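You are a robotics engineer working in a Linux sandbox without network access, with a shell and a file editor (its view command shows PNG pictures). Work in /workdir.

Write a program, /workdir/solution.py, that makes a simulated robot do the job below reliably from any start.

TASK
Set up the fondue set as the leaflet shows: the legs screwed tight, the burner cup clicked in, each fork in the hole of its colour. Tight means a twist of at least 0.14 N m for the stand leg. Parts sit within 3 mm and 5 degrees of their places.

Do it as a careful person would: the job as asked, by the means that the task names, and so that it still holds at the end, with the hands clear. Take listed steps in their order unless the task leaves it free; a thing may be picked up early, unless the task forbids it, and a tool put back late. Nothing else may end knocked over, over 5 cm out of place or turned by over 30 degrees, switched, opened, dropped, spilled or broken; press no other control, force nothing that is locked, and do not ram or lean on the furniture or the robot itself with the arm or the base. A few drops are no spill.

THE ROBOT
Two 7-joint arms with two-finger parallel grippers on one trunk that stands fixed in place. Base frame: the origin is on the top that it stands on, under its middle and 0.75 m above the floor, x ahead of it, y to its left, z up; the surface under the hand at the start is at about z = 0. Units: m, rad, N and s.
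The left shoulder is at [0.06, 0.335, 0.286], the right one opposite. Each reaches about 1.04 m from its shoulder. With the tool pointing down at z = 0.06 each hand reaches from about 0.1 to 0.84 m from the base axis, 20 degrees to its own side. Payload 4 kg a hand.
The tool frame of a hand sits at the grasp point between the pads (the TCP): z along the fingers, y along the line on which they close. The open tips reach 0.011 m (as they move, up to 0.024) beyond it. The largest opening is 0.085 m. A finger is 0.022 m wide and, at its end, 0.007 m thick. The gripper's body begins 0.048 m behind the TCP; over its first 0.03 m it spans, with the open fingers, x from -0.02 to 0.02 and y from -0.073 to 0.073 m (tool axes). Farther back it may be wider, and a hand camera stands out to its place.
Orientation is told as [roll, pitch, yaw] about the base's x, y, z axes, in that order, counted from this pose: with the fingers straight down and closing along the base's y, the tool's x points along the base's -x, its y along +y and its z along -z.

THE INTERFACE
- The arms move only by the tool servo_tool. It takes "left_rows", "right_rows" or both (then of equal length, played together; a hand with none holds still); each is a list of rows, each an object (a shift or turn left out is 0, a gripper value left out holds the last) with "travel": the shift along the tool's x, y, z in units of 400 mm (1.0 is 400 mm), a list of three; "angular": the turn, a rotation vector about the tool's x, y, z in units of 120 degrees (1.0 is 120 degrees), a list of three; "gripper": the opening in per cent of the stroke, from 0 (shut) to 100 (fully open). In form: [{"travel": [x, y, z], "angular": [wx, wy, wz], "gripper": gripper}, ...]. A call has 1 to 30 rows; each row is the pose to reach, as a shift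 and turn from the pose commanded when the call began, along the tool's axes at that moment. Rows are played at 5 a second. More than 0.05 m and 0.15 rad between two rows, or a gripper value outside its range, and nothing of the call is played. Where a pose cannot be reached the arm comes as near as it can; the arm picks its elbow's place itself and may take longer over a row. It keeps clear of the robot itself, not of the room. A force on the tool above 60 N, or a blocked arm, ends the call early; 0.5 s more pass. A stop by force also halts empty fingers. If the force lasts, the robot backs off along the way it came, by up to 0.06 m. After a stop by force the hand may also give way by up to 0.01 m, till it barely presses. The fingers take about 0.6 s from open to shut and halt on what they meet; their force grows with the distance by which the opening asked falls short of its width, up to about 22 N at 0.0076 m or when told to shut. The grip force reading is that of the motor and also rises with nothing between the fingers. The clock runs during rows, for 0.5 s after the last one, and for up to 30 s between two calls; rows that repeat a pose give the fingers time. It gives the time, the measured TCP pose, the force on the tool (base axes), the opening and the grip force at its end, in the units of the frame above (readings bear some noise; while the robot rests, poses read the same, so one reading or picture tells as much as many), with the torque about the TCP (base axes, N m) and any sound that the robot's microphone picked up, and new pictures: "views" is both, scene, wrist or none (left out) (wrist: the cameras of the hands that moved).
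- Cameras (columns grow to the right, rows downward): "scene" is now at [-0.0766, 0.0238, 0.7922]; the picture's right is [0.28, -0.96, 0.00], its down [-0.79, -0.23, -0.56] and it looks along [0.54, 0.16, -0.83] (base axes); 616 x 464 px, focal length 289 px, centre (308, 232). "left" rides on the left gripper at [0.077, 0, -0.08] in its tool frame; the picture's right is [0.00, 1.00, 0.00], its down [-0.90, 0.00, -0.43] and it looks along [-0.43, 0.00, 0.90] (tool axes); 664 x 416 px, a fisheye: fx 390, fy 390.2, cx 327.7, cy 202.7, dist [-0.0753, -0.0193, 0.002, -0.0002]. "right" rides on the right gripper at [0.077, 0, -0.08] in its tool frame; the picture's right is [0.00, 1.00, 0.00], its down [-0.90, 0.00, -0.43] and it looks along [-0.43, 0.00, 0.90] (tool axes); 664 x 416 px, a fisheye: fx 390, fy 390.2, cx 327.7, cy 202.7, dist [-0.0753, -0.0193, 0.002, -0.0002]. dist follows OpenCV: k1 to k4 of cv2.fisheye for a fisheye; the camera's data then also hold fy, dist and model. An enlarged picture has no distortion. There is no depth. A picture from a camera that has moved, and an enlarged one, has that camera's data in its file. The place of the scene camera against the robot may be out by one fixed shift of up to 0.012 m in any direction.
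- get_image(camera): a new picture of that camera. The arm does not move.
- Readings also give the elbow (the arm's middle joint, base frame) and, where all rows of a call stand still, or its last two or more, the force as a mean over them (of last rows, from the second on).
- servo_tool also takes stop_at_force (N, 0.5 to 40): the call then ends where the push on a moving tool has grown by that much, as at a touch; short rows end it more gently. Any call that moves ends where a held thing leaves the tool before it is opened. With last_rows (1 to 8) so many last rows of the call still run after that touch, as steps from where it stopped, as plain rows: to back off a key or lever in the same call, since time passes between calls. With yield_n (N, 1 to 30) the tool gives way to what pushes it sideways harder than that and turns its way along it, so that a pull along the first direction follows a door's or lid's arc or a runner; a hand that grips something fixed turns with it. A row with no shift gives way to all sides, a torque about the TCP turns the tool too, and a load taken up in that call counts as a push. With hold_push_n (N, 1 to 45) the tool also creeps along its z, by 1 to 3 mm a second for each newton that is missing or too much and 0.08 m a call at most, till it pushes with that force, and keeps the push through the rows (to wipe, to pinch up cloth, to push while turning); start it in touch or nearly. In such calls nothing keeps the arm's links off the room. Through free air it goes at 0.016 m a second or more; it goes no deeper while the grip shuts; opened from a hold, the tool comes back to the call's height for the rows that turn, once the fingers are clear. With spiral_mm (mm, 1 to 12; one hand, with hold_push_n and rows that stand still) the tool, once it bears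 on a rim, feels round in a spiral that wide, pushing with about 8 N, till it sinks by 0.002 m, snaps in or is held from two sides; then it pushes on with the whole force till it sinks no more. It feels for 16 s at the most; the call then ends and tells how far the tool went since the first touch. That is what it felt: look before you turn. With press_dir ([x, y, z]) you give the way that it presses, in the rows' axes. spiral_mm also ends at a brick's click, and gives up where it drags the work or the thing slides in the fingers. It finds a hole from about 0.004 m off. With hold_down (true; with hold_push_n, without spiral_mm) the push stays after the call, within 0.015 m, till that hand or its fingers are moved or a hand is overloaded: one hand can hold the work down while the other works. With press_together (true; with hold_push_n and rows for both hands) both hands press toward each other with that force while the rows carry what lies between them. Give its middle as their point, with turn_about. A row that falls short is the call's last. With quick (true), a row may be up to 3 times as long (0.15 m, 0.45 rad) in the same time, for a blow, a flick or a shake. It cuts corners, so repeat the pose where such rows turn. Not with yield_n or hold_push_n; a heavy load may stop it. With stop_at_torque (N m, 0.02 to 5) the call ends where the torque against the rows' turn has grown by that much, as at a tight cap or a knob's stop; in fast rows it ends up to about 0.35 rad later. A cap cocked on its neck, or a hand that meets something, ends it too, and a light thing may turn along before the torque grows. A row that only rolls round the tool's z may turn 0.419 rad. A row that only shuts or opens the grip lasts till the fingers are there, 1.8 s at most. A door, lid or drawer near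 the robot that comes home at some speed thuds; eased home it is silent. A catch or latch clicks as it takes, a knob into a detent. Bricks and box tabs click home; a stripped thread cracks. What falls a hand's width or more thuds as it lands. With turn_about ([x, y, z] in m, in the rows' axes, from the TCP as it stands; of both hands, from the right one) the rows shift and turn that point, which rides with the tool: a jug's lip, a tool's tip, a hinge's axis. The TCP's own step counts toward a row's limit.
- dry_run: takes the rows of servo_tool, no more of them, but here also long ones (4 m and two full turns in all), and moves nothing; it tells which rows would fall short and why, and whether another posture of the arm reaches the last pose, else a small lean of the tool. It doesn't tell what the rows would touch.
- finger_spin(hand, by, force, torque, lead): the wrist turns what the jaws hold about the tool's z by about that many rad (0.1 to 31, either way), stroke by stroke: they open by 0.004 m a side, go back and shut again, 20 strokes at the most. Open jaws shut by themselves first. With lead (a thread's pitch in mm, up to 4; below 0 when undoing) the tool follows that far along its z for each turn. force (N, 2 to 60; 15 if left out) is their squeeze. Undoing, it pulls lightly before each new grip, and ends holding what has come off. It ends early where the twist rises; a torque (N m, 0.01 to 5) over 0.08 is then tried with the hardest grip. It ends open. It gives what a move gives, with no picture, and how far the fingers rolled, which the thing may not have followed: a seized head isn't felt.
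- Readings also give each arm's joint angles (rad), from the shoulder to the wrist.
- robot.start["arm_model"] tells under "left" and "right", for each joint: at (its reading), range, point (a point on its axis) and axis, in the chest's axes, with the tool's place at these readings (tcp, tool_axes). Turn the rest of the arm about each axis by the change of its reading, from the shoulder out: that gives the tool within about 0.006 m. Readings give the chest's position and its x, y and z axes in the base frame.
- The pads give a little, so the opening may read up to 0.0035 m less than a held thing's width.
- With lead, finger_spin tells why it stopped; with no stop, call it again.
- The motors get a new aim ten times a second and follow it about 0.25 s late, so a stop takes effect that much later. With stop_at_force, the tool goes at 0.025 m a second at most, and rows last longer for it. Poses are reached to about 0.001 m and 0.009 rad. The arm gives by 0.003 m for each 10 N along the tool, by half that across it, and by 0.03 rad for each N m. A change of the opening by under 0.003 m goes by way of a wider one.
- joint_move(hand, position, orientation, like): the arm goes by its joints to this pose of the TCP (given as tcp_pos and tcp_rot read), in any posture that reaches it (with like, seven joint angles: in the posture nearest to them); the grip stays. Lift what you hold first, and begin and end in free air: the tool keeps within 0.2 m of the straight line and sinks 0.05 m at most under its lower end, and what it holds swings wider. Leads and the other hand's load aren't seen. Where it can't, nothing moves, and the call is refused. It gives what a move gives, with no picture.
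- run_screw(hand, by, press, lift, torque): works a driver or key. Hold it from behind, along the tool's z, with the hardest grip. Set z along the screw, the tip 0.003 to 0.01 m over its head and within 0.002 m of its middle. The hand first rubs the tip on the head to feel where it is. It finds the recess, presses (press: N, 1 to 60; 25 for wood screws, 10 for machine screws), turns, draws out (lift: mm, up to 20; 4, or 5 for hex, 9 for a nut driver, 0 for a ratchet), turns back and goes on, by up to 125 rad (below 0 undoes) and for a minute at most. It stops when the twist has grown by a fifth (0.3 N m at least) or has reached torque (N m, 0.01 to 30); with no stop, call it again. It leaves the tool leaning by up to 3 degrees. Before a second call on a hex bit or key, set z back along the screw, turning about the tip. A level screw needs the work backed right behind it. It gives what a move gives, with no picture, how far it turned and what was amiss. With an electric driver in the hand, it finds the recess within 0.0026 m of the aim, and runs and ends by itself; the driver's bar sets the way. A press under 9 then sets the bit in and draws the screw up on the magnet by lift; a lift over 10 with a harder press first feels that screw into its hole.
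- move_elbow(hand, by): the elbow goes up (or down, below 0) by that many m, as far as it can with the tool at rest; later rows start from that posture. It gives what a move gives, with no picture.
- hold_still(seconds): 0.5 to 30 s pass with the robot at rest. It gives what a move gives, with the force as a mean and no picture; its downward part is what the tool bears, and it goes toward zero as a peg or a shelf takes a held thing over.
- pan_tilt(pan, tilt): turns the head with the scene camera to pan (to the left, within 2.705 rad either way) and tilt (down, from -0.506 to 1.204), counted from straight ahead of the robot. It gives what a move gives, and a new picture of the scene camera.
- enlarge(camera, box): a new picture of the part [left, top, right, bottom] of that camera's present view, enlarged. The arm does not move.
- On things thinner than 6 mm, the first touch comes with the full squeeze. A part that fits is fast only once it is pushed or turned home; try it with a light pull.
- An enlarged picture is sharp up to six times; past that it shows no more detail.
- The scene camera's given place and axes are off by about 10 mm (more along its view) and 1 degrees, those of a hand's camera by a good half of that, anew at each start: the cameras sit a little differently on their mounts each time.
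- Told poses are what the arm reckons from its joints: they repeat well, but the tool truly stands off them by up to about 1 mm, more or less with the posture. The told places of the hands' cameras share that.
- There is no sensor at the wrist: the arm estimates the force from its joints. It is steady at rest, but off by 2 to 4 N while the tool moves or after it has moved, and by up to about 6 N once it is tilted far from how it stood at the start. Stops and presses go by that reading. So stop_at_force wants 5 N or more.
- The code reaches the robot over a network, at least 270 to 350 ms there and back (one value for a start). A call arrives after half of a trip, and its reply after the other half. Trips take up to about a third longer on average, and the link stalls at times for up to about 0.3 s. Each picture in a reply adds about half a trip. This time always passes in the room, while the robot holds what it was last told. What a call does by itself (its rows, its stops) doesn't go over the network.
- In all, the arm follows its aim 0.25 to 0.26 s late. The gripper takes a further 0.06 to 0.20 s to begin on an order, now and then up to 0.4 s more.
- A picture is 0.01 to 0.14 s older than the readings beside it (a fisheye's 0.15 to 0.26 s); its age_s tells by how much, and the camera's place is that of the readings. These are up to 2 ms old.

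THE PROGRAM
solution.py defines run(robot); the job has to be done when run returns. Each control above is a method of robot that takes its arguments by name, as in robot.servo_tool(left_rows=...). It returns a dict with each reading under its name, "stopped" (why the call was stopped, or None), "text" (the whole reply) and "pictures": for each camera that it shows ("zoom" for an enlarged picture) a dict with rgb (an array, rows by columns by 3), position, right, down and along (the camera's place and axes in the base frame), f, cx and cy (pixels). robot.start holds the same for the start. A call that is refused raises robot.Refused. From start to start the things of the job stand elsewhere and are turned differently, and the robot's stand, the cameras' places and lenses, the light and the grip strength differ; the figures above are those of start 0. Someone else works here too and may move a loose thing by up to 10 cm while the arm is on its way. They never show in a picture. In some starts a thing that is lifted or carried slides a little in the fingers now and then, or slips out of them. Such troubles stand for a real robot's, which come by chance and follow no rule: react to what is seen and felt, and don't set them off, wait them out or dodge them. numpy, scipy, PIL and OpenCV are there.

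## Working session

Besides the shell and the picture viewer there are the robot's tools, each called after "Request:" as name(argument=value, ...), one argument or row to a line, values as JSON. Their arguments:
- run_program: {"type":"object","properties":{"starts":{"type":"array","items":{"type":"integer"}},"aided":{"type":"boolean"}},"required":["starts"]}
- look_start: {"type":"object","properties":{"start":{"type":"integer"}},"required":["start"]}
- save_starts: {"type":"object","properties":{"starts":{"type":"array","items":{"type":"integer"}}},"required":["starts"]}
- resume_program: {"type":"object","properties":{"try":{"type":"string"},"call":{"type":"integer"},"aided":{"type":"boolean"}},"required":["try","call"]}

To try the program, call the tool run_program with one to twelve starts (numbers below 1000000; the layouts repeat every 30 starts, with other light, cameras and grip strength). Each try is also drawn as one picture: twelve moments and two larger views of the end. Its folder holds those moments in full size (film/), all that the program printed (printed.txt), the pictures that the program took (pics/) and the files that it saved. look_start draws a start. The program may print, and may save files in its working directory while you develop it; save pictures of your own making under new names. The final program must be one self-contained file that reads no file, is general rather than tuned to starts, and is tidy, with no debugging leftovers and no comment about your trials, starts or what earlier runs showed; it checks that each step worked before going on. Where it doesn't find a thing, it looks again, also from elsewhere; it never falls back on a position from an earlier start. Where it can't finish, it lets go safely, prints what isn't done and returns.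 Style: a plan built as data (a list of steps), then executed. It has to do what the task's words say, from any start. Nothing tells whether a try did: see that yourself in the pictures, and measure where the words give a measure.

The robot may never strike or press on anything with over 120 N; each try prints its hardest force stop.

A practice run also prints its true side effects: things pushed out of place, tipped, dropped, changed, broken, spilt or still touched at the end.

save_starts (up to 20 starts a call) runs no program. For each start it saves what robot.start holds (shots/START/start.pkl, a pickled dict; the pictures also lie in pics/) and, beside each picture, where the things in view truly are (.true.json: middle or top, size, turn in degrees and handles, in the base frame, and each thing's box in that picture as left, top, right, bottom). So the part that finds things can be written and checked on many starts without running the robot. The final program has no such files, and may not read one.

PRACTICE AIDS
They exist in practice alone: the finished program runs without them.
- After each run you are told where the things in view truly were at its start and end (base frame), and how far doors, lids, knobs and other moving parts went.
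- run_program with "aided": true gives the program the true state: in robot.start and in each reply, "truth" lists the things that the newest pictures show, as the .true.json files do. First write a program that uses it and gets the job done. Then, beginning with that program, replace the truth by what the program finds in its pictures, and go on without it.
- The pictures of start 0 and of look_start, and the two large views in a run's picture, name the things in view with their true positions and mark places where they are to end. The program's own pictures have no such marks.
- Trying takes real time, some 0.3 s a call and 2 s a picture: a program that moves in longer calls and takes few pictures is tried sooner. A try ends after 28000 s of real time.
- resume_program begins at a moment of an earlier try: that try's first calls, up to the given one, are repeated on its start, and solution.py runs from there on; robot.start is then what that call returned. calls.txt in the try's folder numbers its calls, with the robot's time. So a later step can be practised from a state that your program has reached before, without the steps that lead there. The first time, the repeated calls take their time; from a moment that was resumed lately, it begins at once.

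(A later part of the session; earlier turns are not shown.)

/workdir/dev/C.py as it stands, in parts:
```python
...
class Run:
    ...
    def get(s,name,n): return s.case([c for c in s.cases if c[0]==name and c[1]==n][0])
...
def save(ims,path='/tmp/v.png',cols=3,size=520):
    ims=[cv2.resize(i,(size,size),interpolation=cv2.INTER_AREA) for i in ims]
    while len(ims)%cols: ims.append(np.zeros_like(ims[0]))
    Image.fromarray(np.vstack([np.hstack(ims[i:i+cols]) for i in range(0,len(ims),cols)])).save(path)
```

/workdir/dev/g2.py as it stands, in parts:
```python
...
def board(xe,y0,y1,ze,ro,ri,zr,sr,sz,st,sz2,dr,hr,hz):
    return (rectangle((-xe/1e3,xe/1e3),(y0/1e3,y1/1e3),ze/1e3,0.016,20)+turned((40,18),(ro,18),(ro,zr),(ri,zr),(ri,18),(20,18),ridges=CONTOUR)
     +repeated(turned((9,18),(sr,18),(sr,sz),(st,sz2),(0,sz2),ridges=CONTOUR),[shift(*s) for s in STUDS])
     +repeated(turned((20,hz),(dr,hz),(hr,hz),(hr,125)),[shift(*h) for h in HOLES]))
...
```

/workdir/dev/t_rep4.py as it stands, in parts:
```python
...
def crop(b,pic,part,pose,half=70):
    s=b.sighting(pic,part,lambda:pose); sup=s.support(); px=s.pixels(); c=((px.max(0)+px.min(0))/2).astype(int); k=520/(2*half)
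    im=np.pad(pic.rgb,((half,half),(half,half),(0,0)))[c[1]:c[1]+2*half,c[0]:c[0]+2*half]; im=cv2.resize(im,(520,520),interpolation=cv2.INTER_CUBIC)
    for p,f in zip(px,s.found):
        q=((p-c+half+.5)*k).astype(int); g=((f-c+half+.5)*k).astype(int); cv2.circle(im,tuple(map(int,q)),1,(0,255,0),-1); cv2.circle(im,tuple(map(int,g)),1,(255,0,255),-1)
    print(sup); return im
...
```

```bash
cd /workdir; awk '/start11$/,/start12$/' /tmp/nip.txt;  awk '/start13$/,/start14$/' /tmp/nip.txt;  awk '/start25$/,/xx$/' /tmp/nip.txt | head -8;  awk '/start25$/,/xx$/' /tmp/nip.txt | tail -6; for s in 4 12 18; do grep -B7 -A6 '^!! Setback' runs/024_start$s/out.txt | grep -v "grip #" | grep -B7 -A6 "board is not\|pot does not" | cut -c1-200; echo; done
```

```text
024_start11
   83 l yaw 31  -164 o25.2 g23 Tz 0.19 |  -166 o24.8 g22 Tz 0.30 S |  -166 o25.5 g24 Tz 0.10 |  -166 o39.9 g0 Tz 0.15 F [ 0.8 -0.2 -2.2]
   88 l yaw 31  -166 o24.8 g22 Tz 0.13 |  -166 o25.5 g24 Tz 0.15 S |  -166 o25.5 g25 Tz 0.21 |  -166 o39.9 g0 Tz 0.14 F [ 2.6 -0.4 -0.3]
   152 l yaw 45   -34 o25.5 g37 Tz 0.13 |   -41 o24.1 g22 Tz 0.35 S |   -41 o24.8 g24 Tz 0.52 |   -41 o39.2 g0 Tz 0.16 F [ 4.3 -0.5  0.5]
   157 l yaw 45   -41 o25.9 g29 Tz 0.08 |   -41 o24.1 g19 Tz 0.43 S |   -41 o24.8 g21 Tz 0.54 |   -41 o39.5 g0 Tz 0.11 F [ 1.3 -0.9 -0.2]
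   222 r yaw -45   -36 o25.5 g37 Tz 0.17 |   -39 o24.1 g21 Tz-0.08 S |   -42 o24.8 g24 Tz 0.52 |   -41 o39.2 g0 Tz 0.19 F [-0.4  1.7  0.5]
   227 r yaw -45   -41 o25.9 g29 Tz 0.14 |   -38 o25.2 g26 Tz 0.14 S |   -42 o24.8 g24 Tz 0.68 |   -41 o39.2 g0 Tz 0.13 F [-1.8 -1.3  3.3]
024_start12
024_start13
   83 l yaw 75  -179 o24.8 g23 Tz-0.35 |   176 o24.1 g19 Tz-0.13 S |   176 o25.6 g25 Tz 0.10 |   176 o40.0 g0 Tz 0.16 F [ 2.2  1.8 -0.8]
   88 l yaw 75   176 o25.6 g25 Tz-0.09 |   176 o24.5 g21 Tz 0.05 S |   176 o25.6 g27 Tz 0.24 |   176 o40.0 g0 Tz-0.11 F [-0.8 -0.1  1.2]
   152 l yaw 60   -36 o25.6 g26 Tz-0.02 |   -36 o24.5 g21 Tz-0.27   |   -36 o24.5 g22 Tz-0.37 |   -36 o40.0 g0 Tz-0.16 F [-0.3 -1.8 -3.5]
   157 l yaw 60   -36 o25.6 g25 Tz-0.20 |   -36 o24.5 g21 Tz-0.19   |   -36 o24.5 g20 Tz-0.37 |   -36 o40.0 g0 Tz-0.01 F [-2.6 -1.2 -3.7]
   162 l yaw 61   -36 o25.6 g25 Tz-0.26 |   -36 o24.5 g20 Tz 0.08   |   -36 o24.5 g20 Tz-0.07 |   -36 o40.0 g0 Tz 0.12 F [1.6 1.6 3.2]
   167 l yaw 61   -36 o25.6 g25 Tz-0.19 |   -36 o25.9 g27 Tz-0.20 S |   -36 o24.5 g21 Tz 0.05 |   -36 o40.0 g0 Tz 0.07 F [ 0.3 -0.8 -1.5]
   172 l yaw 60   -36 o25.6 g25 Tz-0.02 |   -36 o25.9 g26 Tz-0.07 S |   -36 o24.5 g20 Tz-0.06 |   -36 o40.0 g0 Tz-0.02 F [0.3 0.8 0.7]
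   237 r yaw 135   124 o25.2 g23 Tz-0.04 |   119 o25.2 g23 Tz-0.04 S |   119 o25.6 g23 Tz 0.08 |   119 o40.0 g0 Tz 0.06 F [ 2.1  1.7 -0.4]
   242 r yaw 135   119 o24.8 g21 Tz 0.14 |   117 o25.6 g24 Tz-0.18   |   117 o25.6 g24 Tz-0.24 |   117 o40.0 g0 Tz-0.08 F [-0.8 -1.9  2.2]
   247 r yaw 136   117 o24.5 g21 Tz-0.29 |   117 o25.6 g26 Tz-0.09   |   117 o25.6 g26 Tz-0.18 |   117 o40.0 g0 Tz-0.09 F [-0.6  4.6  1.6]
   252 r yaw 136   117 o24.5 g21 Tz 0.26 |   117 o25.6 g25 Tz-0.08   |   117 o25.6 g25 Tz-0.14 |   117 o40.0 g0 Tz-0.12 F [0.8 0.2 2.1]
   257 r yaw 135   117 o24.5 g20 Tz 0.27 |   117 o25.6 g25 Tz 0.13   |   117 o25.6 g24 Tz 0.00 |   117 o40.0 g0 Tz 0.08 F [-2.1 -3.3  1.3]
   262 r yaw 136   117 o24.5 g21 Tz 0.19 |   117 o25.6 g25 Tz-0.23   |   117 o25.6 g25 Tz-0.41 |   117 o40.0 g0 Tz-0.26 F [-3.1 -2.8  0.2]
   281 r yaw 136   117 o24.5 g18 Tz 0.37 |   117 o25.6 g26 Tz-0.01   |   117 o25.6 g26 Tz-0.03 |   117 o40.0 g0 Tz 0.11 F [ 3.1 -0.5  0.1]
   286 r yaw 136   117 o24.5 g21 Tz-0.01 |   117 o24.8 g21 Tz 0.08 S |   117 o25.6 g25 Tz 0.02 |   117 o39.2 g0 Tz 0.11 F [1.  0.2 1.6]
   291 r yaw 136   117 o24.5 g21 Tz 0.26 |   117 o24.8 g22 Tz 0.15 S |   117 o25.6 g26 Tz 0.14 |   117 o39.2 g0 Tz 0.09 F [ 0.3  0.6 -0.2]
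024_start14
024_start25
   82 l yaw 30   -15 o26.0 g28 Tz-0.44 |   -18 o23.9 g17 Tz-0.15   |   -18 o23.9 g17 Tz-0.08 |   -18 o39.6 g0 Tz-0.12 F [ 3.7 -0.8 -0.1]
   87 l yaw 30   -18 o26.0 g28 Tz-0.21 |   -19 o23.9 g23 Tz-0.39   |   -19 o23.9 g17 Tz-0.55 |   -19 o39.6 g0 Tz-0.20 F [ 2.2 -0.1  2.6]
   92 l yaw 30   -19 o26.0 g28 Tz-0.24 |   -25 o24.8 g25 Tz-0.31   |   -24 o24.8 g25 Tz-0.42 |   -24 o39.1 g0 Tz-0.26 F [ 1.9  0.7 -0.2]
   97 l yaw 31   -24 o25.5 g27 Tz-0.40 |   -25 o24.8 g26 Tz-0.18   |   -25 o24.8 g26 Tz-0.45 |   -25 o39.1 g0 Tz-0.22 F [ 3.4  0.5 -0.8]
   102 l yaw 30   -25 o25.5 g28 Tz-0.24 |   -25 o24.8 g26 Tz-0.46   |   -25 o24.8 g26 Tz-0.51 |   -25 o39.1 g0 Tz-0.34 F [ 1.8 -0.5 -0.8]
   107 l yaw 30   -25 o25.5 g28 Tz-0.42 |   -25 o24.8 g26 Tz-0.33   |   -25 o24.8 g26 Tz-0.47 |   -25 o39.1 g0 Tz-0.30 F [ 2.2 -2.5  0.6]
   126 l yaw 30   -25 o25.5 g28 Tz-0.12 |   -25 o24.8 g27 Tz-0.23   |   -25 o24.8 g28 Tz-0.28 |   -25 o39.1 g0 Tz-0.10 F [ 3.9  1.7 -0.8]
   174 r yaw -30   -25 o26.0 g28 Tz 0.21 |   -25 o23.9 g28 Tz 0.28 S |   -25 o25.3 g28 Tz 0.49 |   -25 o39.6 g0 Tz-0.02 F [ 0.1 -0.9  0.7]
   179 r yaw -30   -25 o26.0 g27 Tz 0.16 |   -25 o24.4 g24 Tz 0.10 S |   -25 o25.3 g26 Tz 0.34 |   -25 o39.6 g0 Tz-0.03 F [ 2.4 -3.4  0.7]
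   242 r yaw 150    34 o24.4 g28 Tz 0.00 |    31 o23.9 g16 Tz-0.09 S |    29 o25.5 g28 Tz 0.28 |    29 o40.0 g0 Tz 0.06 F [1.3 2.4 0.1]
   247 r yaw 150    29 o25.3 g24 Tz 0.05 |    29 o23.9 g22 Tz 0.03 S |    29 o25.5 g28 Tz 0.43 |    29 o39.1 g0 Tz 0.24 F [ 0.8  3.2 -0.6]
   315 r yaw -44   -14 o25.3 g28 Tz 0.20 |   -22 o24.8 g28 Tz 0.19 S |   -22 o26.0 g28 Tz 0.36 |   -22 o40.5 g0 Tz 0.17 F [0.2 0.8 1.1]
   320 r yaw -45   -22 o23.9 g20 Tz 0.08 |   -22 o23.9 g20 Tz 0.12 S |   -22 o26.0 g24 Tz 0.29 |   -22 o39.1 g0 Tz 0.18 F [0.9 0.2 1.2]
   choose_carry #619 right cost 3.7 tilt 0.38 at [ 350.8 -462.7   22.0] cpu 1.0 
   review #623 0.65 err [ 0.4  0.3 -0.0] lean 90.0/90  0.92/95 0.92/95
   pinpoint #625 True [-0.3 -0.7  0.1 -0.4 -0.0 -0.0] err [ 0.5  0.0 -0.2] lean 89.6/90 0.92/95
   in_hand #637 [-0.4 -0.1 -0.3  0.1  0.4  0.2] err [-0.1  0.6 -0.1] lean 0.5/0 0.62/94 0.82/94
   track_board #637 [-0.6  0.3  0.2  0.0  0.0  0.1] 0.69/96
   in_hand #640 [ 0.4 -0.0  0.0 -0.0 -0.1  0.0] err [ 0.2  0.3 -0.5] lean 0.3/1 0.79/94 0.87/94
   track_board #640 None 0.41/97 0.41/97
!! Setback (put the purple fork into its hole): the board is not where it was.
 # 648 servo_tool 1510.6 stopped in row 19 (right hand): force
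   lower #648 short 8.1 F [-0.7  0.1  1.0] 
   choose_carry #650 right cost 2.5 tilt 0.38 at [526.1 369.5   6.5] cpu 0.3 
   review #653 0.89 err [ 1.2 -0.1  0.5] lean 90.0/90  0.91/95 0.89/95
   pinpoint #655 True [-0.4 -0.2 -0.3  0.0 -0.0  0.0] err [1.2 0.4 0.2] lean 90.0/90 0.96/94
   in_hand #669 [-0.8 -0.7  0.2 -0.2  0.2 -0.2] err [-0.3  0.3 -0.8] lean 0.4/0 0.68/92 0.88/92

   sits #575 True [-1.3  0.7 -0.6  0.5  0.3  0.0] err [-0.8  0.7 -0.2] lean 0.7/0 0.95/74 0.97/74
== put the white fork into its hole #575 t 1301.7 cpu 43
   choose_carry #575 right cost 3.8 tilt 0.25 at [ 312.9 -317.2   22.0] cpu 0.6 
   review #579 0.92 err [-0.2  0.6 -0.0] lean 90.0/90  0.92/97 0.92/97 0.96/96 0.94/96
   pinpoint #581 True [ 0.4 -1.0 -0.3 -0.3 -0.1 -0.0] err [-0.5  0.8 -0.5] lean 89.7/90 0.89/94
   in_hand #594 [ 0.5 -0.0 -0.1 -0.1 -0.1  0.1] err [-1.3  0.1 -0.1] lean 0.2/1 0.74/94 0.73/94
   track_board #594 None 0.36/45 0.25/77
!! Setback (put the white fork into its hole): the board is not where it was.
 # 600 servo_tool 1360.0 stopped in row 18 (right hand): force
   lower #600 short 9.4 F [-1.1  0.4  0.5] 
   choose_carry #602 right cost 2.7 tilt 0.38 at [523.8 330.5   6.5] cpu 0.4 
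   review #605 0.79 err [ 0.1 -0.6  0.5] lean 90.0/90  0.79/95 0.79/95
   pinpoint #607 True [-0.8 -0.3 -0.1 -0.4  0.1 -0.0] err [-0.2 -0.0  0.8] lean 89.6/90 0.91/93
   in_hand #621 [ 0.1 -0.9  0.2 -0.2  0.1  0.2] err [-0.1 -0.1  0.5] lean 0.4/0 0.74/93 0.77/93

   lower #431 short -0.1 F [-0.6  0.7 -0.7] 
   track_board #435 [-0.5  0.2  0.2 -0.0  0.0  0.2] 0.86/192
   sits #435 False [ 0.0  0.0  0.0  0.0 -0.0 -0.5] err [-0.2  0.5  0.1] lean 0.1/0 yaw 106.4/107.0 0.85/149 0.89/149 0.97/150 0.95/150
   track_board #438 [ 0.1 -0.1  0.6  0.0 -0.0 -0.0] 0.86/291
   sits #438 False [ 0.0  0.0  0.0  0.0 -0.0  0.2] err [-0.2  0.3  0.0] lean 0.1/0 yaw 106.6/107.0 0.87/137 0.85/137 0.99/137 0.91/137
   track_board #441 [ 0.2 -0.3  0.2  0.0 -0.0 -0.1] 0.86/264
   sits #441 False [ 0.0 -0.0  0.0 -0.0 -0.0 -0.0] err [-0.0  0.0 -0.2] lean 0.1/0 yaw 106.4/107.0 0.98/137 0.91/137 0.98/137 0.91/137
!! Setback (put the pot on the ring): the pot does not sit in its place.
   choose_carry #441 left cost 0.7 tilt 0.08 at [394.0  90.3 105.3] cpu 0.7 
   review #444 0.75 err [ 0.1  0.3 -0.2] lean 0.1/0 yaw 106.6/107.0  0.96/145
   pinpoint #446 True [-0.0  0.7 -0.0 -0.0  0.0  0.2] err [-0.7  0.1 -0.2] lean 0.1/0 yaw 106.9/107.0 0.94/131
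   in_hand #457 [-0.3  1.0 -0.6  0.2 -0.4 -0.3] err [-0.9  0.2  0.5] lean 0.4/0 yaw 109.7/108.0 0.96/92 0.95/107
   track_board #457 [ 0.2  0.1  0.3 -0.0 -0.0  0.1] 0.87/113
   in_hand #460 [ 0.0 -0.0 -0.0 -0.0 -0.0 -0.1] err [-0.8 -0.6  0.2] lean 0.2/0 yaw 110.1/108.0 0.98/93 0.96/108
```

```bash
cd /workdir; cat src/f_bench.py; cat dev/t_rep4.py | head -40
```

```text
# ------------------------------------------------------------------------------ what is on the table

class Bench:
    """Where the board, the leaflet and the parts are known to be."""

    def __init__(self, parts):
        self.board, self.leaflet = Part("board", BOARD), Part("leaflet", LEAFLET)
        self.parts, self.room = parts, []
        self.holes = {}     # for each kind of fork, the place of its hole on the board
        self.spent = []     # where forks have lain, and their rack may still be

    def solids(self, *without):
        things = [self.board, self.leaflet, *self.parts]
        return STAND + [solid for thing in things if thing not in without for solid in thing.solids()]

    def sighting(self, picture, part, body, *without):
        return Sighting(picture, part.kind.outline, body, part.kind.solids,
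                        self.solids(part, *without) + picture.fingers)

    def best_fit(self, picture, part, starts, spans, step):
        """The pose, shifted from one of some starts along the spans, whose edges fit best."""
        shifts, fits = lattice(step, *spans), []
        for start in starts:
            scores = self.sighting(picture, part, lambda: start).scores(shifts, step)
            fits.append((scores.max(), shift(*shifts[scores.argmax()]) @ start))
        return max(fits, key=lambda fit: fit[0])[1]

    def find_board(self, picture):
        """Find the board and the leaflet behind it in a picture of the head's camera."""
        starts = [shift(0.4, y) @ turn(Z, yaw) for y in (-0.3, 0, 0.3) for yaw in np.arange(-0.3, 0.31, 0.1)]
        board = Guess(self.best_fit(picture, self.board, starts, (0.18 * X, 0.16 * Y), 0.006), FLAT)
        sighting = self.sighting(picture, self.board, lambda: board.pose)
        refine([sighting], [board, picture.lens.mount], (5, 4, 3, 3, 2, 2))
        if sighting.support() < 0.7:
            return False
        self.board.pose, self.room = board.pose, room(board.pose)
        starts = [board.pose @ shift(0.14, -0.03) @ turn(Z, yaw) for yaw in np.arange(-0.12, 0.13, 0.03)]
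        leaflet = Guess(self.best_fit(picture, self.leaflet, starts, (0.04 * X, 0.14 * Y), 0.004), FLAT)
        sighting = self.sighting(picture, self.leaflet, lambda: leaflet.pose)
        refine([sighting], [leaflet], (4, 3, 2, 2))
        self.leaflet.pose = leaflet.pose
        return sighting.support() > 0.5

    def calibrate(self, pictures):
        """Fit the hands' cameras to their own fingers and to the board, and the board with them."""
        sightings, mounts = [], {picture.lens.mount: picture.lens.mount.values.copy() for picture in pictures}
        for picture in pictures:
            fingers = Sighting(picture, finger_outline(picture.opening), lambda tool=picture.carrier: tool)
            if not picture.lens.mount.values.any():
                shifts = lattice(0.0012, 0.011 * X, 0.011 * Y, 0.011 * Z)
                picture.lens.mount.values[:3] = -shifts[fingers.scores(shifts @ picture.carrier[:3, :3].T, 0.0012).argmax()]
                refine([fingers], [picture.lens.mount], (6, 6, 4, 3, 2, 2))
            sightings.append(fingers)
        starts = [self.board.pose @ turn(Z, yaw) for yaw in np.arange(-0.06, 0.07, 0.02)]
        board = Guess(self.best_fit(pictures[-1], self.board, starts, (0.05 * X, 0.05 * Y), 0.002), FLAT)
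        sightings += [self.sighting(picture, self.board, lambda: board.pose) for picture in pictures]
        refine(sightings, [board, *mounts], (10, 8, 6, 4, 3, 2, 2))
        if min(sighting.support() for sighting in sightings) < 0.48:
            for mount, values in mounts.items():
                mount.values = values
            return False
        self.leaflet.pose = board.pose @ inverse(self.board.pose) @ self.leaflet.pose
        self.board.pose, self.room = board.pose, room(board.pose)
        return True

    def read_holes(self, pictures):
        """Tell by the holes' colours which fork goes where; False if the pictures leave it in doubt."""
        for picture in pictures:
            self.take_white(picture)
        discs = apply(self.board.pose, np.array(HOLES)[:, None] + dots(10, 1000 * HOLDER_TOP, count=16))
        shares = np.max([[picture.share(fork.rests[0].paint[0], discs) for fork in FORKS] for picture in pictures], axis=0)
        forks, holes = linear_sum_assignment(shares, maximize=True)
        self.holes = {FORKS[k]: HOLES[hole] for k, hole in zip(forks, holes)}
        return np.sort(shares[forks, holes])[1] > 0.6

    def move_board(self, pose):
        """The board has been seen at a pose; what is fitted to it goes along."""
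        pose = shift(*pose[:2, 3]) @ turn(Z, heading(pose[:, 0]))
        for part in self.parts:
            if part.fitted:
                part.pose = pose @ inverse(self.board.pose) @ part.pose
        self.board.pose = pose

    def track_board(self, pictures):
        """The board's pose as these pictures show it, or None if they show that it is gone."""
        start = self.board.pose
        for searched in (False, True):
            board = Guess(start, (0.003, 0.003, 0.0007, 0.002, 0.002, 0.01))
            sightings = [self.sighting(picture, self.board, lambda: board.pose) for picture in pictures]
            if len(sightings[0].rows) < 40 and not searched:
                return start
            refine(sightings, [board], (8, 6, 4, 3, 2))
            if sightings[0].support() > (0.6 if searched else 0.45):
                self.move_board(board.pose)
                return board.pose
            if not searched:
                starts = [start @ turn(Z, yaw) for yaw in np.arange(-0.3, 0.31, 0.03)]
                start = self.best_fit(pictures[0], self.board, starts, (0.11 * X, 0.11 * Y), 0.004)
        return None

    # -- loose parts

    def table(self, picture, step):
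        """Points of the table top and the board that lie in the picture, near enough to make things out."""
        points = apply(self.board.pose, [-0.07, -0.0425, 0]) + lattice(step, 0.38 * X, 0.6 * Y)
        on_board = (np.abs(apply(inverse(self.board.pose), points)[:, :2] - [0, -0.0425]) < [0.108, 0.142]).all(1)
        points[on_board, 2] = BOARD_TOP
        near = np.linalg.norm(points - picture.pose[:3, 3], axis=1) < 1.9e-3 * picture.focal
        return points[near & picture.holds(picture.spots(points))]

    def take_white(self, picture):
        """Learn from the bare table how the picture's camera shows colours."""
        points = self.table(picture, 0.02)
        points = points[(points[:, 2] < 0.01) & unhidden(points, picture.pose[:3, 3], self.solids() + picture.fingers)]
        if len(points) > 100 or picture.lens.wood is None:
            picture.lens.wood = np.median(sample(picture.rgb, picture.spots(points)[None])[0], 0).astype(np.float32)

    def candidates(self, picture, part, count=4):
        """Poses on the table at which the picture shows the part's colours, each with its odds."""
        kind, others, found = part.kind, self.solids(part), []
        table = self.table(picture, 0.004)
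        if part.lost_at is None:
            table = table[table[:, 2] < 0.01]
        for rest in kind.rests[:1 if part.lost_at is None else None]:
            core = apply(rest.pose, rest.paint[0].points)
            places = table[picture.share(rest.paint[0], table[:, None] + core) > 0.55]
            if not len(places):
                continue
            middles = places + core.mean(0)
            places = places[(Obstacles(others).gaps(np.c_[middles, np.zeros(len(middles))]) > 0.003)
                            & unhidden(middles, picture.pose[:3, 3], others + picture.fingers)]
            period = kind.period if lean(rest.pose) < 1 else 2 * math.pi
            poses = [turn(Z, yaw) @ rest.pose for yaw in np.arange(0, period + 0.01, 0.08)]
            scores = np.array([np.prod([picture.share(paint, places[:, None] + apply(pose, paint.points))
                                        for paint in rest.paint], axis=0) for pose in poses])
            best = scores.max(0)
            for k in peaks(places, best, 0.025, count):
                plateau = (best > 0.85 * best[k]) & (np.linalg.norm(places - places[k], axis=1) < 0.025)
                k = np.linalg.norm(places - places[plateau].mean(0), axis=1).argmin()
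                yaws = np.flatnonzero(scores[:, k] >= best[k])
                found.append((best[k], 1.0 if rest is kind.rests[0] else 0.85, shift(*places[k]) @ poses[yaws[len(yaws) // 2]]))
        found.sort(key=lambda entry: -entry[0])
        return [(odds, pose) for score, odds, pose in found[:count] if score > max(0.2, 0.6 * found[0][0])]

    def fit(self, pictures, part, start, spreads, pivot=None, reaches=(20, 16, 12, 9, 6, 4, 3, 2)):
        """Lay a part's outline on some pictures. Returns how well it fits (0 to 1), and the part's pose."""
        guess = Guess(start, spreads, pivot)
        sightings = [self.sighting(picture, part, lambda: guess.pose) for picture in pictures]
        refine(sightings, [guess], reaches)
        return max(sighting.support() for sighting in sightings), guess.pose

    def judge(self, picture, part, start):
        """How sure the picture makes it (0 to 1) that the part is near a pose, and where."""
        middle = shift(*apply(start, [0, 0, part.kind.waist or 0]))
        yaws = (0, -0.025, 0.025, -0.05, 0.05) if lean(start) > 1 else (0,)
        starts = [middle @ turn(Z, yaw) @ inverse(middle) @ start for yaw in yaws]
        pose = self.best_fit(picture, part, starts, (0.01 * X, 0.01 * Y), 0.002)
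        shares = [self.sighting(picture, part, lambda: pose).shown()]
        if shares[0] < 0.3:
            return 0.0, start
        support, pose = self.fit([picture], part, pose, FLAT, reaches=NEAR)
        if part.kind.marks and support > 0.3:
            if (marked := read_marks([picture], part.kind.marks, pose)) is None:
                shares.append(0.55)
            elif (other := self.fit([picture], part, marked, FLAT, reaches=NEAR))[0] > support - part.kind.marks.weight:
                support, pose = other
        if start[2, 3] < 0.04:
            shares += [picture.share(paint, apply(pose, paint.points)) for paint in part.kind.rest_like(start).paint]
        return support * np.prod(np.minimum(np.array(shares) / 0.7, 1)), pose

    def search(self, picture, parts):
        """Look for some parts in a picture, the large ones first, and keep the surest finds."""
        self.take_white(picture)
        for part in sorted(parts, key=lambda part: (-part.kind.bulk(), part.sure)):
            for odds, start in self.candidates(picture, part):
                sure, pose = self.judge(picture, part, start)
                if odds * sure > max(part.sure, 0.55):
                    part.sure, part.pose = odds * sure, pose

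    def review(self, picture, wanted):
        """Check that a wanted part, and the loose ones in full view, are still in their places."""
        self.take_white(picture)
        for part in self.parts:
            if part.pose is None or (part.fitted and part is not wanted):
                continue
            near = np.linalg.norm(part.middle() - picture.pose[:3, 3]) < 0.4
            if part is wanted or (near and self.sighting(picture, part, lambda: part.pose).shown() > 0.85):
                sure, pose = self.judge(picture, part, part.pose)
                if sure > 0.4:
                    part.sure, part.pose = sure, pose
                elif part is wanted or sure < 0.25:
                    part.lose()
        self.search(picture, [part for part in self.parts if part.pose is None or (part is wanted and part.kind in FORKS)])

    def pinpoint(self, picture, part):
        """Measure a part from close by; False if it is not where it was."""
        spreads = (0.002, 0.002, 0.002, 0.01, 0.01, 0.02) if lean(part.pose) > 1 else (0.002, 0.002, 0, 0, 0, 0.02)
        support, pose = self.fit([picture], part, part.pose, spreads, shift(*part.middle()))
        if support > 0.4:
            part.pose = pose
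        return support > 0.4

    # -- parts in the hand and in their places

    def in_hand(self, pictures, part, held):
        """The pose of a held part in the tool's axes, or None if the pictures do not show it."""
        pads, start = pictures[0].carrier @ shift(z=0.012), pictures[0].carrier @ held
        for searched in (False, True):
            support, pose = self.fit(pictures, part, start, (0.002, 0.0005, 0.002, 0.02, 0.03, 0.02), pads)
            if support > 0.5:
                return inverse(pictures[0].carrier) @ pose
            if not searched:
                starts = [pads @ turn(Y, angle) @ inverse(pads) @ start for angle in np.arange(-0.6, 0.61, 0.04)]
                start = self.best_fit(pictures[0], part, starts, 0.03 * pads[:3, [0, 2]].T, 0.0015)
        return None

    def sits(self, pictures, part, place, leeway):
        """Whether the pictures show the part in its place on the board. Its pose is set as they show it."""
        board = self.track_board(pictures)
        if board is None:
            raise Setback("the board is not where it was")
        kind, spreads = part.kind, (0.002, 0.002, 0.0015, 0.03, 0.03, 0.05)
        start = goal = kind.turned_like(board @ place, part.pose)
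        part.fitted = False
        for searched in (False, True):
            support, pose = self.fit(pictures, part, start, spreads)
            if support > 0.5 and kind.marks and kind.period:
                if (marked := read_marks(pictures, kind.marks, pose)) is None:
                    return False
                support, pose = self.fit(pictures, part, marked, spreads)
            if support > 0.5:
                distance, angle = apart(pose, kind.turned_like(goal, pose))
                part.sure, part.fitted = 1.0, distance < leeway and angle < 0.06
                part.pose = kind.turned_like(self.board.pose @ place, goal) if part.fitted else pose
                break
            if not searched:
                starts = [raised(goal, height) @ turn(Z, yaw) for height in (0, 0.005, 0.01, 0.015)
                          for yaw in (np.arange(-0.3, 0.31, 0.06) if kind.period else [0])]
                start = self.best_fit(pictures[0], part, starts, (0.015 * X, 0.015 * Y), 0.0015)
        return part.fitted
from C import *
ims=[]
def crop(b,pic,part,pose,half=70):
    s=b.sighting(pic,part,lambda:pose); sup=s.support(); px=s.pixels(); c=((px.max(0)+px.min(0))/2).astype(int); k=520/(2*half)
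    im=np.pad(pic.rgb,((half,half),(half,half),(0,0)))[c[1]:c[1]+2*half,c[0]:c[0]+2*half]; im=cv2.resize(im,(520,520),interpolation=cv2.INTER_CUBIC)
    for p,f in zip(px,s.found):
        q=((p-c+half+.5)*k).astype(int); g=((f-c+half+.5)*k).astype(int); cv2.circle(im,tuple(map(int,q)),1,(0,255,0),-1); cv2.circle(im,tuple(map(int,g)),1,(255,0,255),-1)
    print(sup); return im
if __name__=='__main__':
  r=Run('018_start10')
  for n,h in ((172,50),(506,90),(441,90)):
    b,a,t=r.get('review',n); b.review(*a); ims.append(crop(b,a[0],a[1],a[1].pose,h)); print(a[0].lens.name,a[0].lens.mount.values*1e3,a[0].focal,a[0].centre,a[0].lens.data['f'])
  save(ims)
```

```bash
cd /workdir; cat src/c_vision.py
```

```text
# ------------------------------------------------------------------------------ pictures

# Colours against the table's wood: log(red / green), log(blue / green), mean log brightness.
PALETTE = {
    "wood": [(0, 0, 0.1), (0, 0.02, -0.6)],
    "brown": [(0.17, 0.07, -0.6), (0.12, 0.12, -1.4)],
    "grey": [(-0.13, 0.24, -0.2), (-0.14, 0.26, 0.35)],
    "dark": [(-0.13, 0.26, -0.95), (-0.14, 0.28, -1.7)],
    "red": [(0.5, 0.08, -0.35), (0.89, 0.23, -0.55), (0.7, -0.26, -0.85), (1.05, -0.75, -1.4)],
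    "yellow": [(0, -0.94, -0.2)],
    "green": [(-0.81, -0.29, -0.5)],
    "blue": [(-0.55, 0.85, -0.4), (-0.67, 0.53, 0)],
    "purple": [(0.35, 0.99, -0.35)],
}
CORNERS = np.array([(x, y, z) for x in (-1, 1) for y in (-1, 1) for z in (-1, 1)])


def camera_pose(picture):
    axes = np.array([picture["right"], picture["down"], picture["along"]]).T
    return frame(picture["position"], Rotation.from_matrix(axes).as_matrix())


def sample(image, pixels):
    """The image's values at an array [row, column, 2] of pixel places."""
    return cv2.remap(image, np.ascontiguousarray(pixels, np.float32), None, cv2.INTER_LINEAR,
                     borderMode=cv2.BORDER_REPLICATE)


class Picture:
    """A picture without distortion, with the pose of what carried its camera."""

    def __init__(self, data, lens, carrier, opening=None):
        self.rgb, self.focal = data["rgb"], data["f"]
        self.centre = np.array([data["cx"], data["cy"]]) - 0.5
        self.size = np.array(self.rgb.shape[1::-1])
        self.lens, self.carrier, self.opening = lens, carrier, opening
        self.fingers = [] if opening is None else [solid.at(carrier) for solid in finger_solids(opening)]
        self.smooth = cv2.GaussianBlur(self.rgb.astype(np.float32) + 8, (0, 0), 0.8)
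        self.field = self.labels = None

    @property
    def pose(self):
        return self.carrier @ self.lens.mount.pose

    def pixels(self, points):
        """Where points given in the camera's axes appear."""
        return points[..., :2] * (self.focal / np.maximum(points[..., 2:], 0.01)) + self.centre

    def holds(self, pixels):
        return ((pixels > 3) & (pixels < self.size - 4)).all(-1)

    def spots(self, points):
        """Where points given in the base frame appear."""
        view = inverse(self.pose).astype(np.float32)
        return self.pixels(points.astype(np.float32) @ view[:3, :3].T + view[:3, 3])

    def share(self, paint, points):
        """For each row of points, the share that looks as the paint says; what is out of sight counts half."""
        if self.labels is None:
            tints = np.array([[1, -1, 0], [0, -1, 1], [0.1, 0.1, 0.1]], np.float32)
            shades = np.log((self.rgb + np.float32(8)) / (self.lens.wood + 8)) @ tints.T
            known = np.float32(np.vstack(list(PALETTE.values())) * [1, 1, 0.3])
            names = np.repeat(np.arange(len(PALETTE)), [len(v) for v in PALETTE.values()]).astype(np.uint8)
            self.labels = names[(shades @ (2 * known.T) - (known ** 2).sum(1)).argmax(2)]
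            for solid in finger_solids(self.opening):
                corners = CORNERS * (np.array(solid.half) + solid.skin)
                hull = cv2.convexHull(self.spots(apply(self.carrier @ solid.pose, corners)).astype(np.int32))
                cv2.fillConvexPoly(self.labels, hull, len(PALETTE))
        pixels = self.spots(points)
        columns, rows = np.moveaxis(np.clip(pixels + 0.5, 0, self.size - 1).astype(int), -1, 0)
        fits = np.array([(name in paint.colours) == paint.wanted for name in PALETTE] + [0.5])
        return np.where(self.holds(pixels), fits[self.labels[rows, columns]], 0.5).mean(-1)

    def edge_map(self, blur):
        """Edge strength (up to 1) times the cosine and sine of twice the edge's direction."""
        if self.field is None:
            across, down = (cv2.Sobel(np.sqrt(self.smooth), -1, *order, scale=4) for order in ((1, 0), (0, 1)))
            field = np.dstack([(down * down - across * across).sum(2), -2 * (across * down).sum(2)])
            self.field = field / (np.hypot(field[..., :1], field[..., 1:]) + 150)
        return cv2.GaussianBlur(self.field, (0, 0), max(blur, 0.8))

    def edges_near(self, pixels, normals, reach):
        """For each pixel the offset along its normal to the likeliest edge, and that edge's strength."""
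        offsets = np.arange(-reach - 1, reach + 1.01, 0.5)
        lines = pixels[:, None] + offsets[:, None] * normals[:, None]
        beside = 1.5 * (normals[:, ::-1] * [1, -1])[:, None]
        colours = sum(sample(self.smooth, lines + k * beside) for k in (-1, 0, 1)) / 3
        slope = np.linalg.norm(colours[:, 2:] - colours[:, :-2], axis=2)
        before, here, after, offsets = slope[:, :-2], slope[:, 1:-1], slope[:, 2:], offsets[2:-2]
        strength = 8 * here / np.sqrt(colours[:, 2:-2].mean(2)) * (here >= before) * (here > after)
        merit = np.sqrt(strength) * np.exp(-1.5 * (offsets / reach) ** 2)
        best = np.arange(len(pixels)), merit.argmax(1)
        bend = np.minimum(before[best] - 2 * here[best] + after[best], -1e-6)
        return offsets[best[1]] + 0.25 * (before[best] - after[best]) / bend, strength[best]


class Lens:
    """A camera, and where it sits on its carrier."""

    def __init__(self, link, name, carrier, spreads):
        self.link, self.name = link, name
        picture = link.robot.start["pictures"][name]
        self.data = {key: value for key, value in picture.items() if key != "rgb"}
        self.size = np.array(picture["rgb"].shape[1::-1])
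        self.mount = Guess(inverse(carrier) @ camera_pose(picture), spreads)
        self.wood = None    # the table's colour as this camera shows it

    def raw_pixels(self, spots):
        """Where directions (x / z, y / z) fall in the camera's own picture."""
        data = self.data
        if data.get("model") == "fisheye":
            spots = cv2.fisheye.distortPoints(spots[None], np.eye(3), np.array(data["dist"], float))[0]
        return spots * data["f"] + [data["cx"], data["cy"]]

    def look(self, carrier, points, opening=None):
        """A picture enlarged round some points."""
        rays = apply(inverse(carrier @ self.mount.pose), points)
        spots = np.clip(rays[:, :2] / np.maximum(rays[:, 2:], 0.01), -1.2, 1.2)
        middle, half = (spots.max(0) + spots.min(0)) / 2, np.ptp(spots, axis=0) / 2
        if self.data.get("model") == "fisheye":
            half = max(half.max() * 1.08, 0.2) * np.array([1, 0.15])
        else:
            half = max((half / self.size).max() * 1.08, 1 / (12 * self.data["f"])) * self.size
        low, high = self.raw_pixels(np.array([middle - half, middle + half]))
        width = np.minimum(high - low, self.size)
        low = np.clip(low, 0, self.size - width)
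        reply = self.link.call("enlarge", camera=self.name, box=[int(v) for v in (*low, *(low + width))])
        return Picture(reply["pictures"]["zoom"], self, carrier, opening)


# ------------------------------------------------------------------------------ fitting outlines

FLAT = (0.02, 0.02, 0, 0, 0, 0.1)    # spreads of a thing that lies on the table
NEAR = (7, 5, 4, 3, 2)               # pixels within which edges are sought, round by round, for a close guess


class Guess:
    """A pose being refined: it may shift and turn about a pivot by about the given spreads."""

    def __init__(self, start, spreads, pivot=None):
        self.pivot = shift(*start[:3, 3]) if pivot is None else pivot
        self.rest = inverse(self.pivot) @ start
        self.spreads, self.values = np.array(spreads, float), np.zeros(6)

    @property
    def pose(self):
        return self.pivot @ twist(self.values) @ self.rest


def unhidden(points, eye, solids):
    """Which points an eye sees past some solids."""
    clear = np.ones(len(points), bool)
    if not solids or not len(points):
        return clear
    obstacles, lengths = Obstacles(solids), np.linalg.norm(eye - points, axis=1)
    middle = points.mean(0)
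    way = obstacles.each(np.linspace(middle, eye, 12)).min(1)
    near = np.flatnonzero(way < np.linalg.norm(points - middle, axis=1).max() + lengths.max() / 20)
    rays, gone = (eye - points) / lengths[:, None], np.full(len(points), 0.003)
    for _ in range(22 if len(near) else 0):
        open_ = np.flatnonzero(clear & (gone < lengths - 0.02))
        if not len(open_):
            break
        gaps = obstacles.each(points[open_] + gone[open_, None] * rays[open_], near).min(0)
        clear[open_] = gaps > -0.0004
        gone[open_] += np.maximum(gaps, 0) + 0.0015
    return clear


class Sighting:
    """A shape in a picture. body() gives its present pose in the base frame."""

    def __init__(self, picture, outline, body, solids=(), others=()):
        self.picture, self.outline, self.body = picture, outline, body
        self.solids, self.others = list(solids), list(others)
        self.choose()

    def camera(self):
        return self.picture.pose

    def choose(self):
        """Keep the edges that should show in the picture."""
        body, eye = self.body(), self.camera()[:3, 3]
        self.rows = self.outline.facing(apply(inverse(body), eye))
        self.facing = len(self.rows)
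        self.rows = self.rows[self.picture.holds(self.pixels())]
        solids = [solid.at(body) for solid in self.solids] + self.others
        self.rows = self.rows[unhidden(apply(body, self.rows[:, :3]), eye, solids)]

    def shown(self):
        return len(self.rows) / max(self.facing, 1)

    def pixels(self, along=0.0):
        view = inverse(self.camera()) @ self.body()
        return self.picture.pixels(apply(view, self.rows[:, :3] + along * self.rows[:, 3:6]))

    def measure(self, reach):
        """Look for each edge within so many pixels of where it should be."""
        pixels = self.pixels()
        self.normals = unit(self.pixels(1e-4) - pixels)[:, ::-1] * [1, -1]
        offsets, self.strengths = np.zeros((2, 0))
        if len(pixels):
            offsets, self.strengths = self.picture.edges_near(pixels, self.normals, reach)
        self.found = pixels + offsets[:, None] * self.normals

    def misses(self):
        return ((self.pixels() - self.found) * self.normals).sum(1)

    def support(self):
        """The share of the expected edges that the picture shows in their places."""
        self.measure(3)
        slack = 0.7 + 0.00025 * self.picture.focal / np.linalg.norm(self.body()[:3, 3] - self.camera()[:3, 3])
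        return ((np.abs(self.misses()) < slack) & (self.strengths > 3)).sum() / max(len(self.rows), 25)

    def scores(self, shifts, step):
        """How well the edges fit with the body shifted by each of some vectors, a step apart."""
        if len(self.rows) < 10:
            return np.zeros(len(shifts))
        camera, every = inverse(self.camera()), slice(None, None, 1 + len(self.rows) // 140)
        points = apply(camera @ self.body(), self.rows[every, :3])
        along = unit(self.pixels(1e-4) - self.pixels())[every]
        doubled = np.c_[along[:, 0] ** 2 - along[:, 1] ** 2, 2 * along[:, 0] * along[:, 1]].astype(np.float32)
        field = self.picture.edge_map(0.45 * step * self.picture.focal / max(points[:, 2].mean(), 0.05))
        pixels = self.picture.pixels(points.astype(np.float32) + (shifts @ camera[:3, :3].T).astype(np.float32)[:, None])
        return np.einsum("snk,nk->s", sample(field, pixels), doubled) / len(doubled)


def refine(sightings, guesses, reaches):
    """Adjust the guesses till the outlines lie on the pictures' edges."""
    free = [(guess, k) for guess in guesses for k in np.flatnonzero(guess.spreads)]
    for stage, reach in enumerate(reaches):
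        for sighting in sightings:
            if stage == len(reaches) - 2:
                sighting.choose()
            sighting.measure(reach)
        misses = np.concatenate([s.misses() for s in sightings])
        trust = np.concatenate([np.clip((s.strengths - 1.5) / 4, 0, 1) for s in sightings])
        rates = []
        for guess, k in free:
            guess.values[k] += 1e-5
            rates.append((np.concatenate([s.misses() for s in sightings]) - misses) * guess.spreads[k] / 1e-5)
            guess.values[k] -= 1e-5
        rates, gone = np.array(rates), np.array([guess.values[k] / guess.spreads[k] for guess, k in free])
        change = np.zeros(len(free))
        for scale in reach * np.array([0.6, 0.4, 0.3, 0.25, 0.25]):
            weighted = rates * (0.5 * trust / (1 + ((misses + change @ rates) / scale) ** 2) ** 2)
            change = -np.linalg.solve(weighted @ rates.T + np.eye(len(free)), weighted @ misses + gone)
        for (guess, k), amount in zip(free, change):
            guess.values[k] += amount * guess.spreads[k]


def lattice(step, *spans):
    """Points a step apart, out to either side by each of some vectors."""
    points = np.zeros((1, 3))
    for span in spans:
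        count = round(np.linalg.norm(span) / step)
        points = (points[:, None] + np.outer(np.arange(-count, count + 1) * step, unit(np.array(span)))).reshape(-1, 3)
    return points


def peaks(points, scores, spacing, count):
    """The best-scoring points that lie some way apart."""
    scores, best = scores.copy(), []
    while len(best) < count and len(scores) and scores.max() > 0:
        best.append(scores.argmax())
        scores[np.linalg.norm(points - points[best[-1]], axis=1) < spacing] = 0
    return best


def read_marks(pictures, marks, pose):
    """The part's pose, moved so that its marks fit; None if the pictures do not show them."""
    poses = pose @ np.array(marks.moves)
    turned_back = poses[:, :3, :3].transpose(0, 2, 1)
    scores = np.max([np.prod([picture.share(paint, paint.points @ turned_back + poses[:, None, :3, 3])
                              for paint in marks.paint], axis=0) for picture in pictures], axis=0)
    plateau = (scores >= 0.85 * scores.max()) & (np.abs(np.arange(len(poses)) - scores.argmax()) < 12)
    return poses[round(np.flatnonzero(plateau).mean())] if scores.max() > 0.58 else None
```

```bash
cd /workdir/dev; cat > t_tb.py <<'E'
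from t_rep4 import *
ims=[]
for name,n in (('024_start4',640),('024_start12',594),('024_start4',637)):
    r=Run(name); b,a,t=r.get('track_board',n)
    ims.append(crop(b,a[0][0],b.board,b.board.pose,332)); ims.append(crop(b,a[0][1],b.board,b.board.pose,332))
save(ims,cols=3,size=520)
E
python3 t_tb.py; cd ..; grep -h "track_board" runs/024_*/out.txt | awk '{print $NF}' | grep / | awk -F/ '{print $1, $2}' | sort -n | head -30 | tr '\n' ';'
```

```text
0.7070707070707071
0.15714285714285714
0.35555555555555557
0.45454545454545453
0.6559139784946236
0.46296296296296297
0.25 77;0.41 97;0.45 55;0.46 61;0.51 41;0.51 68;0.52 54;0.53 92;0.54 84;0.59 49;0.60 101;0.61 109;0.62 120;0.62 77;0.63 115;0.64 42;0.64 70;0.65 125;0.65 74;0.65 95;0.66 100;0.66 109;0.66 80;0.66 85;0.67 105;0.67 110;0.67 115;0.67 46;0.67 54;0.67 64;
```

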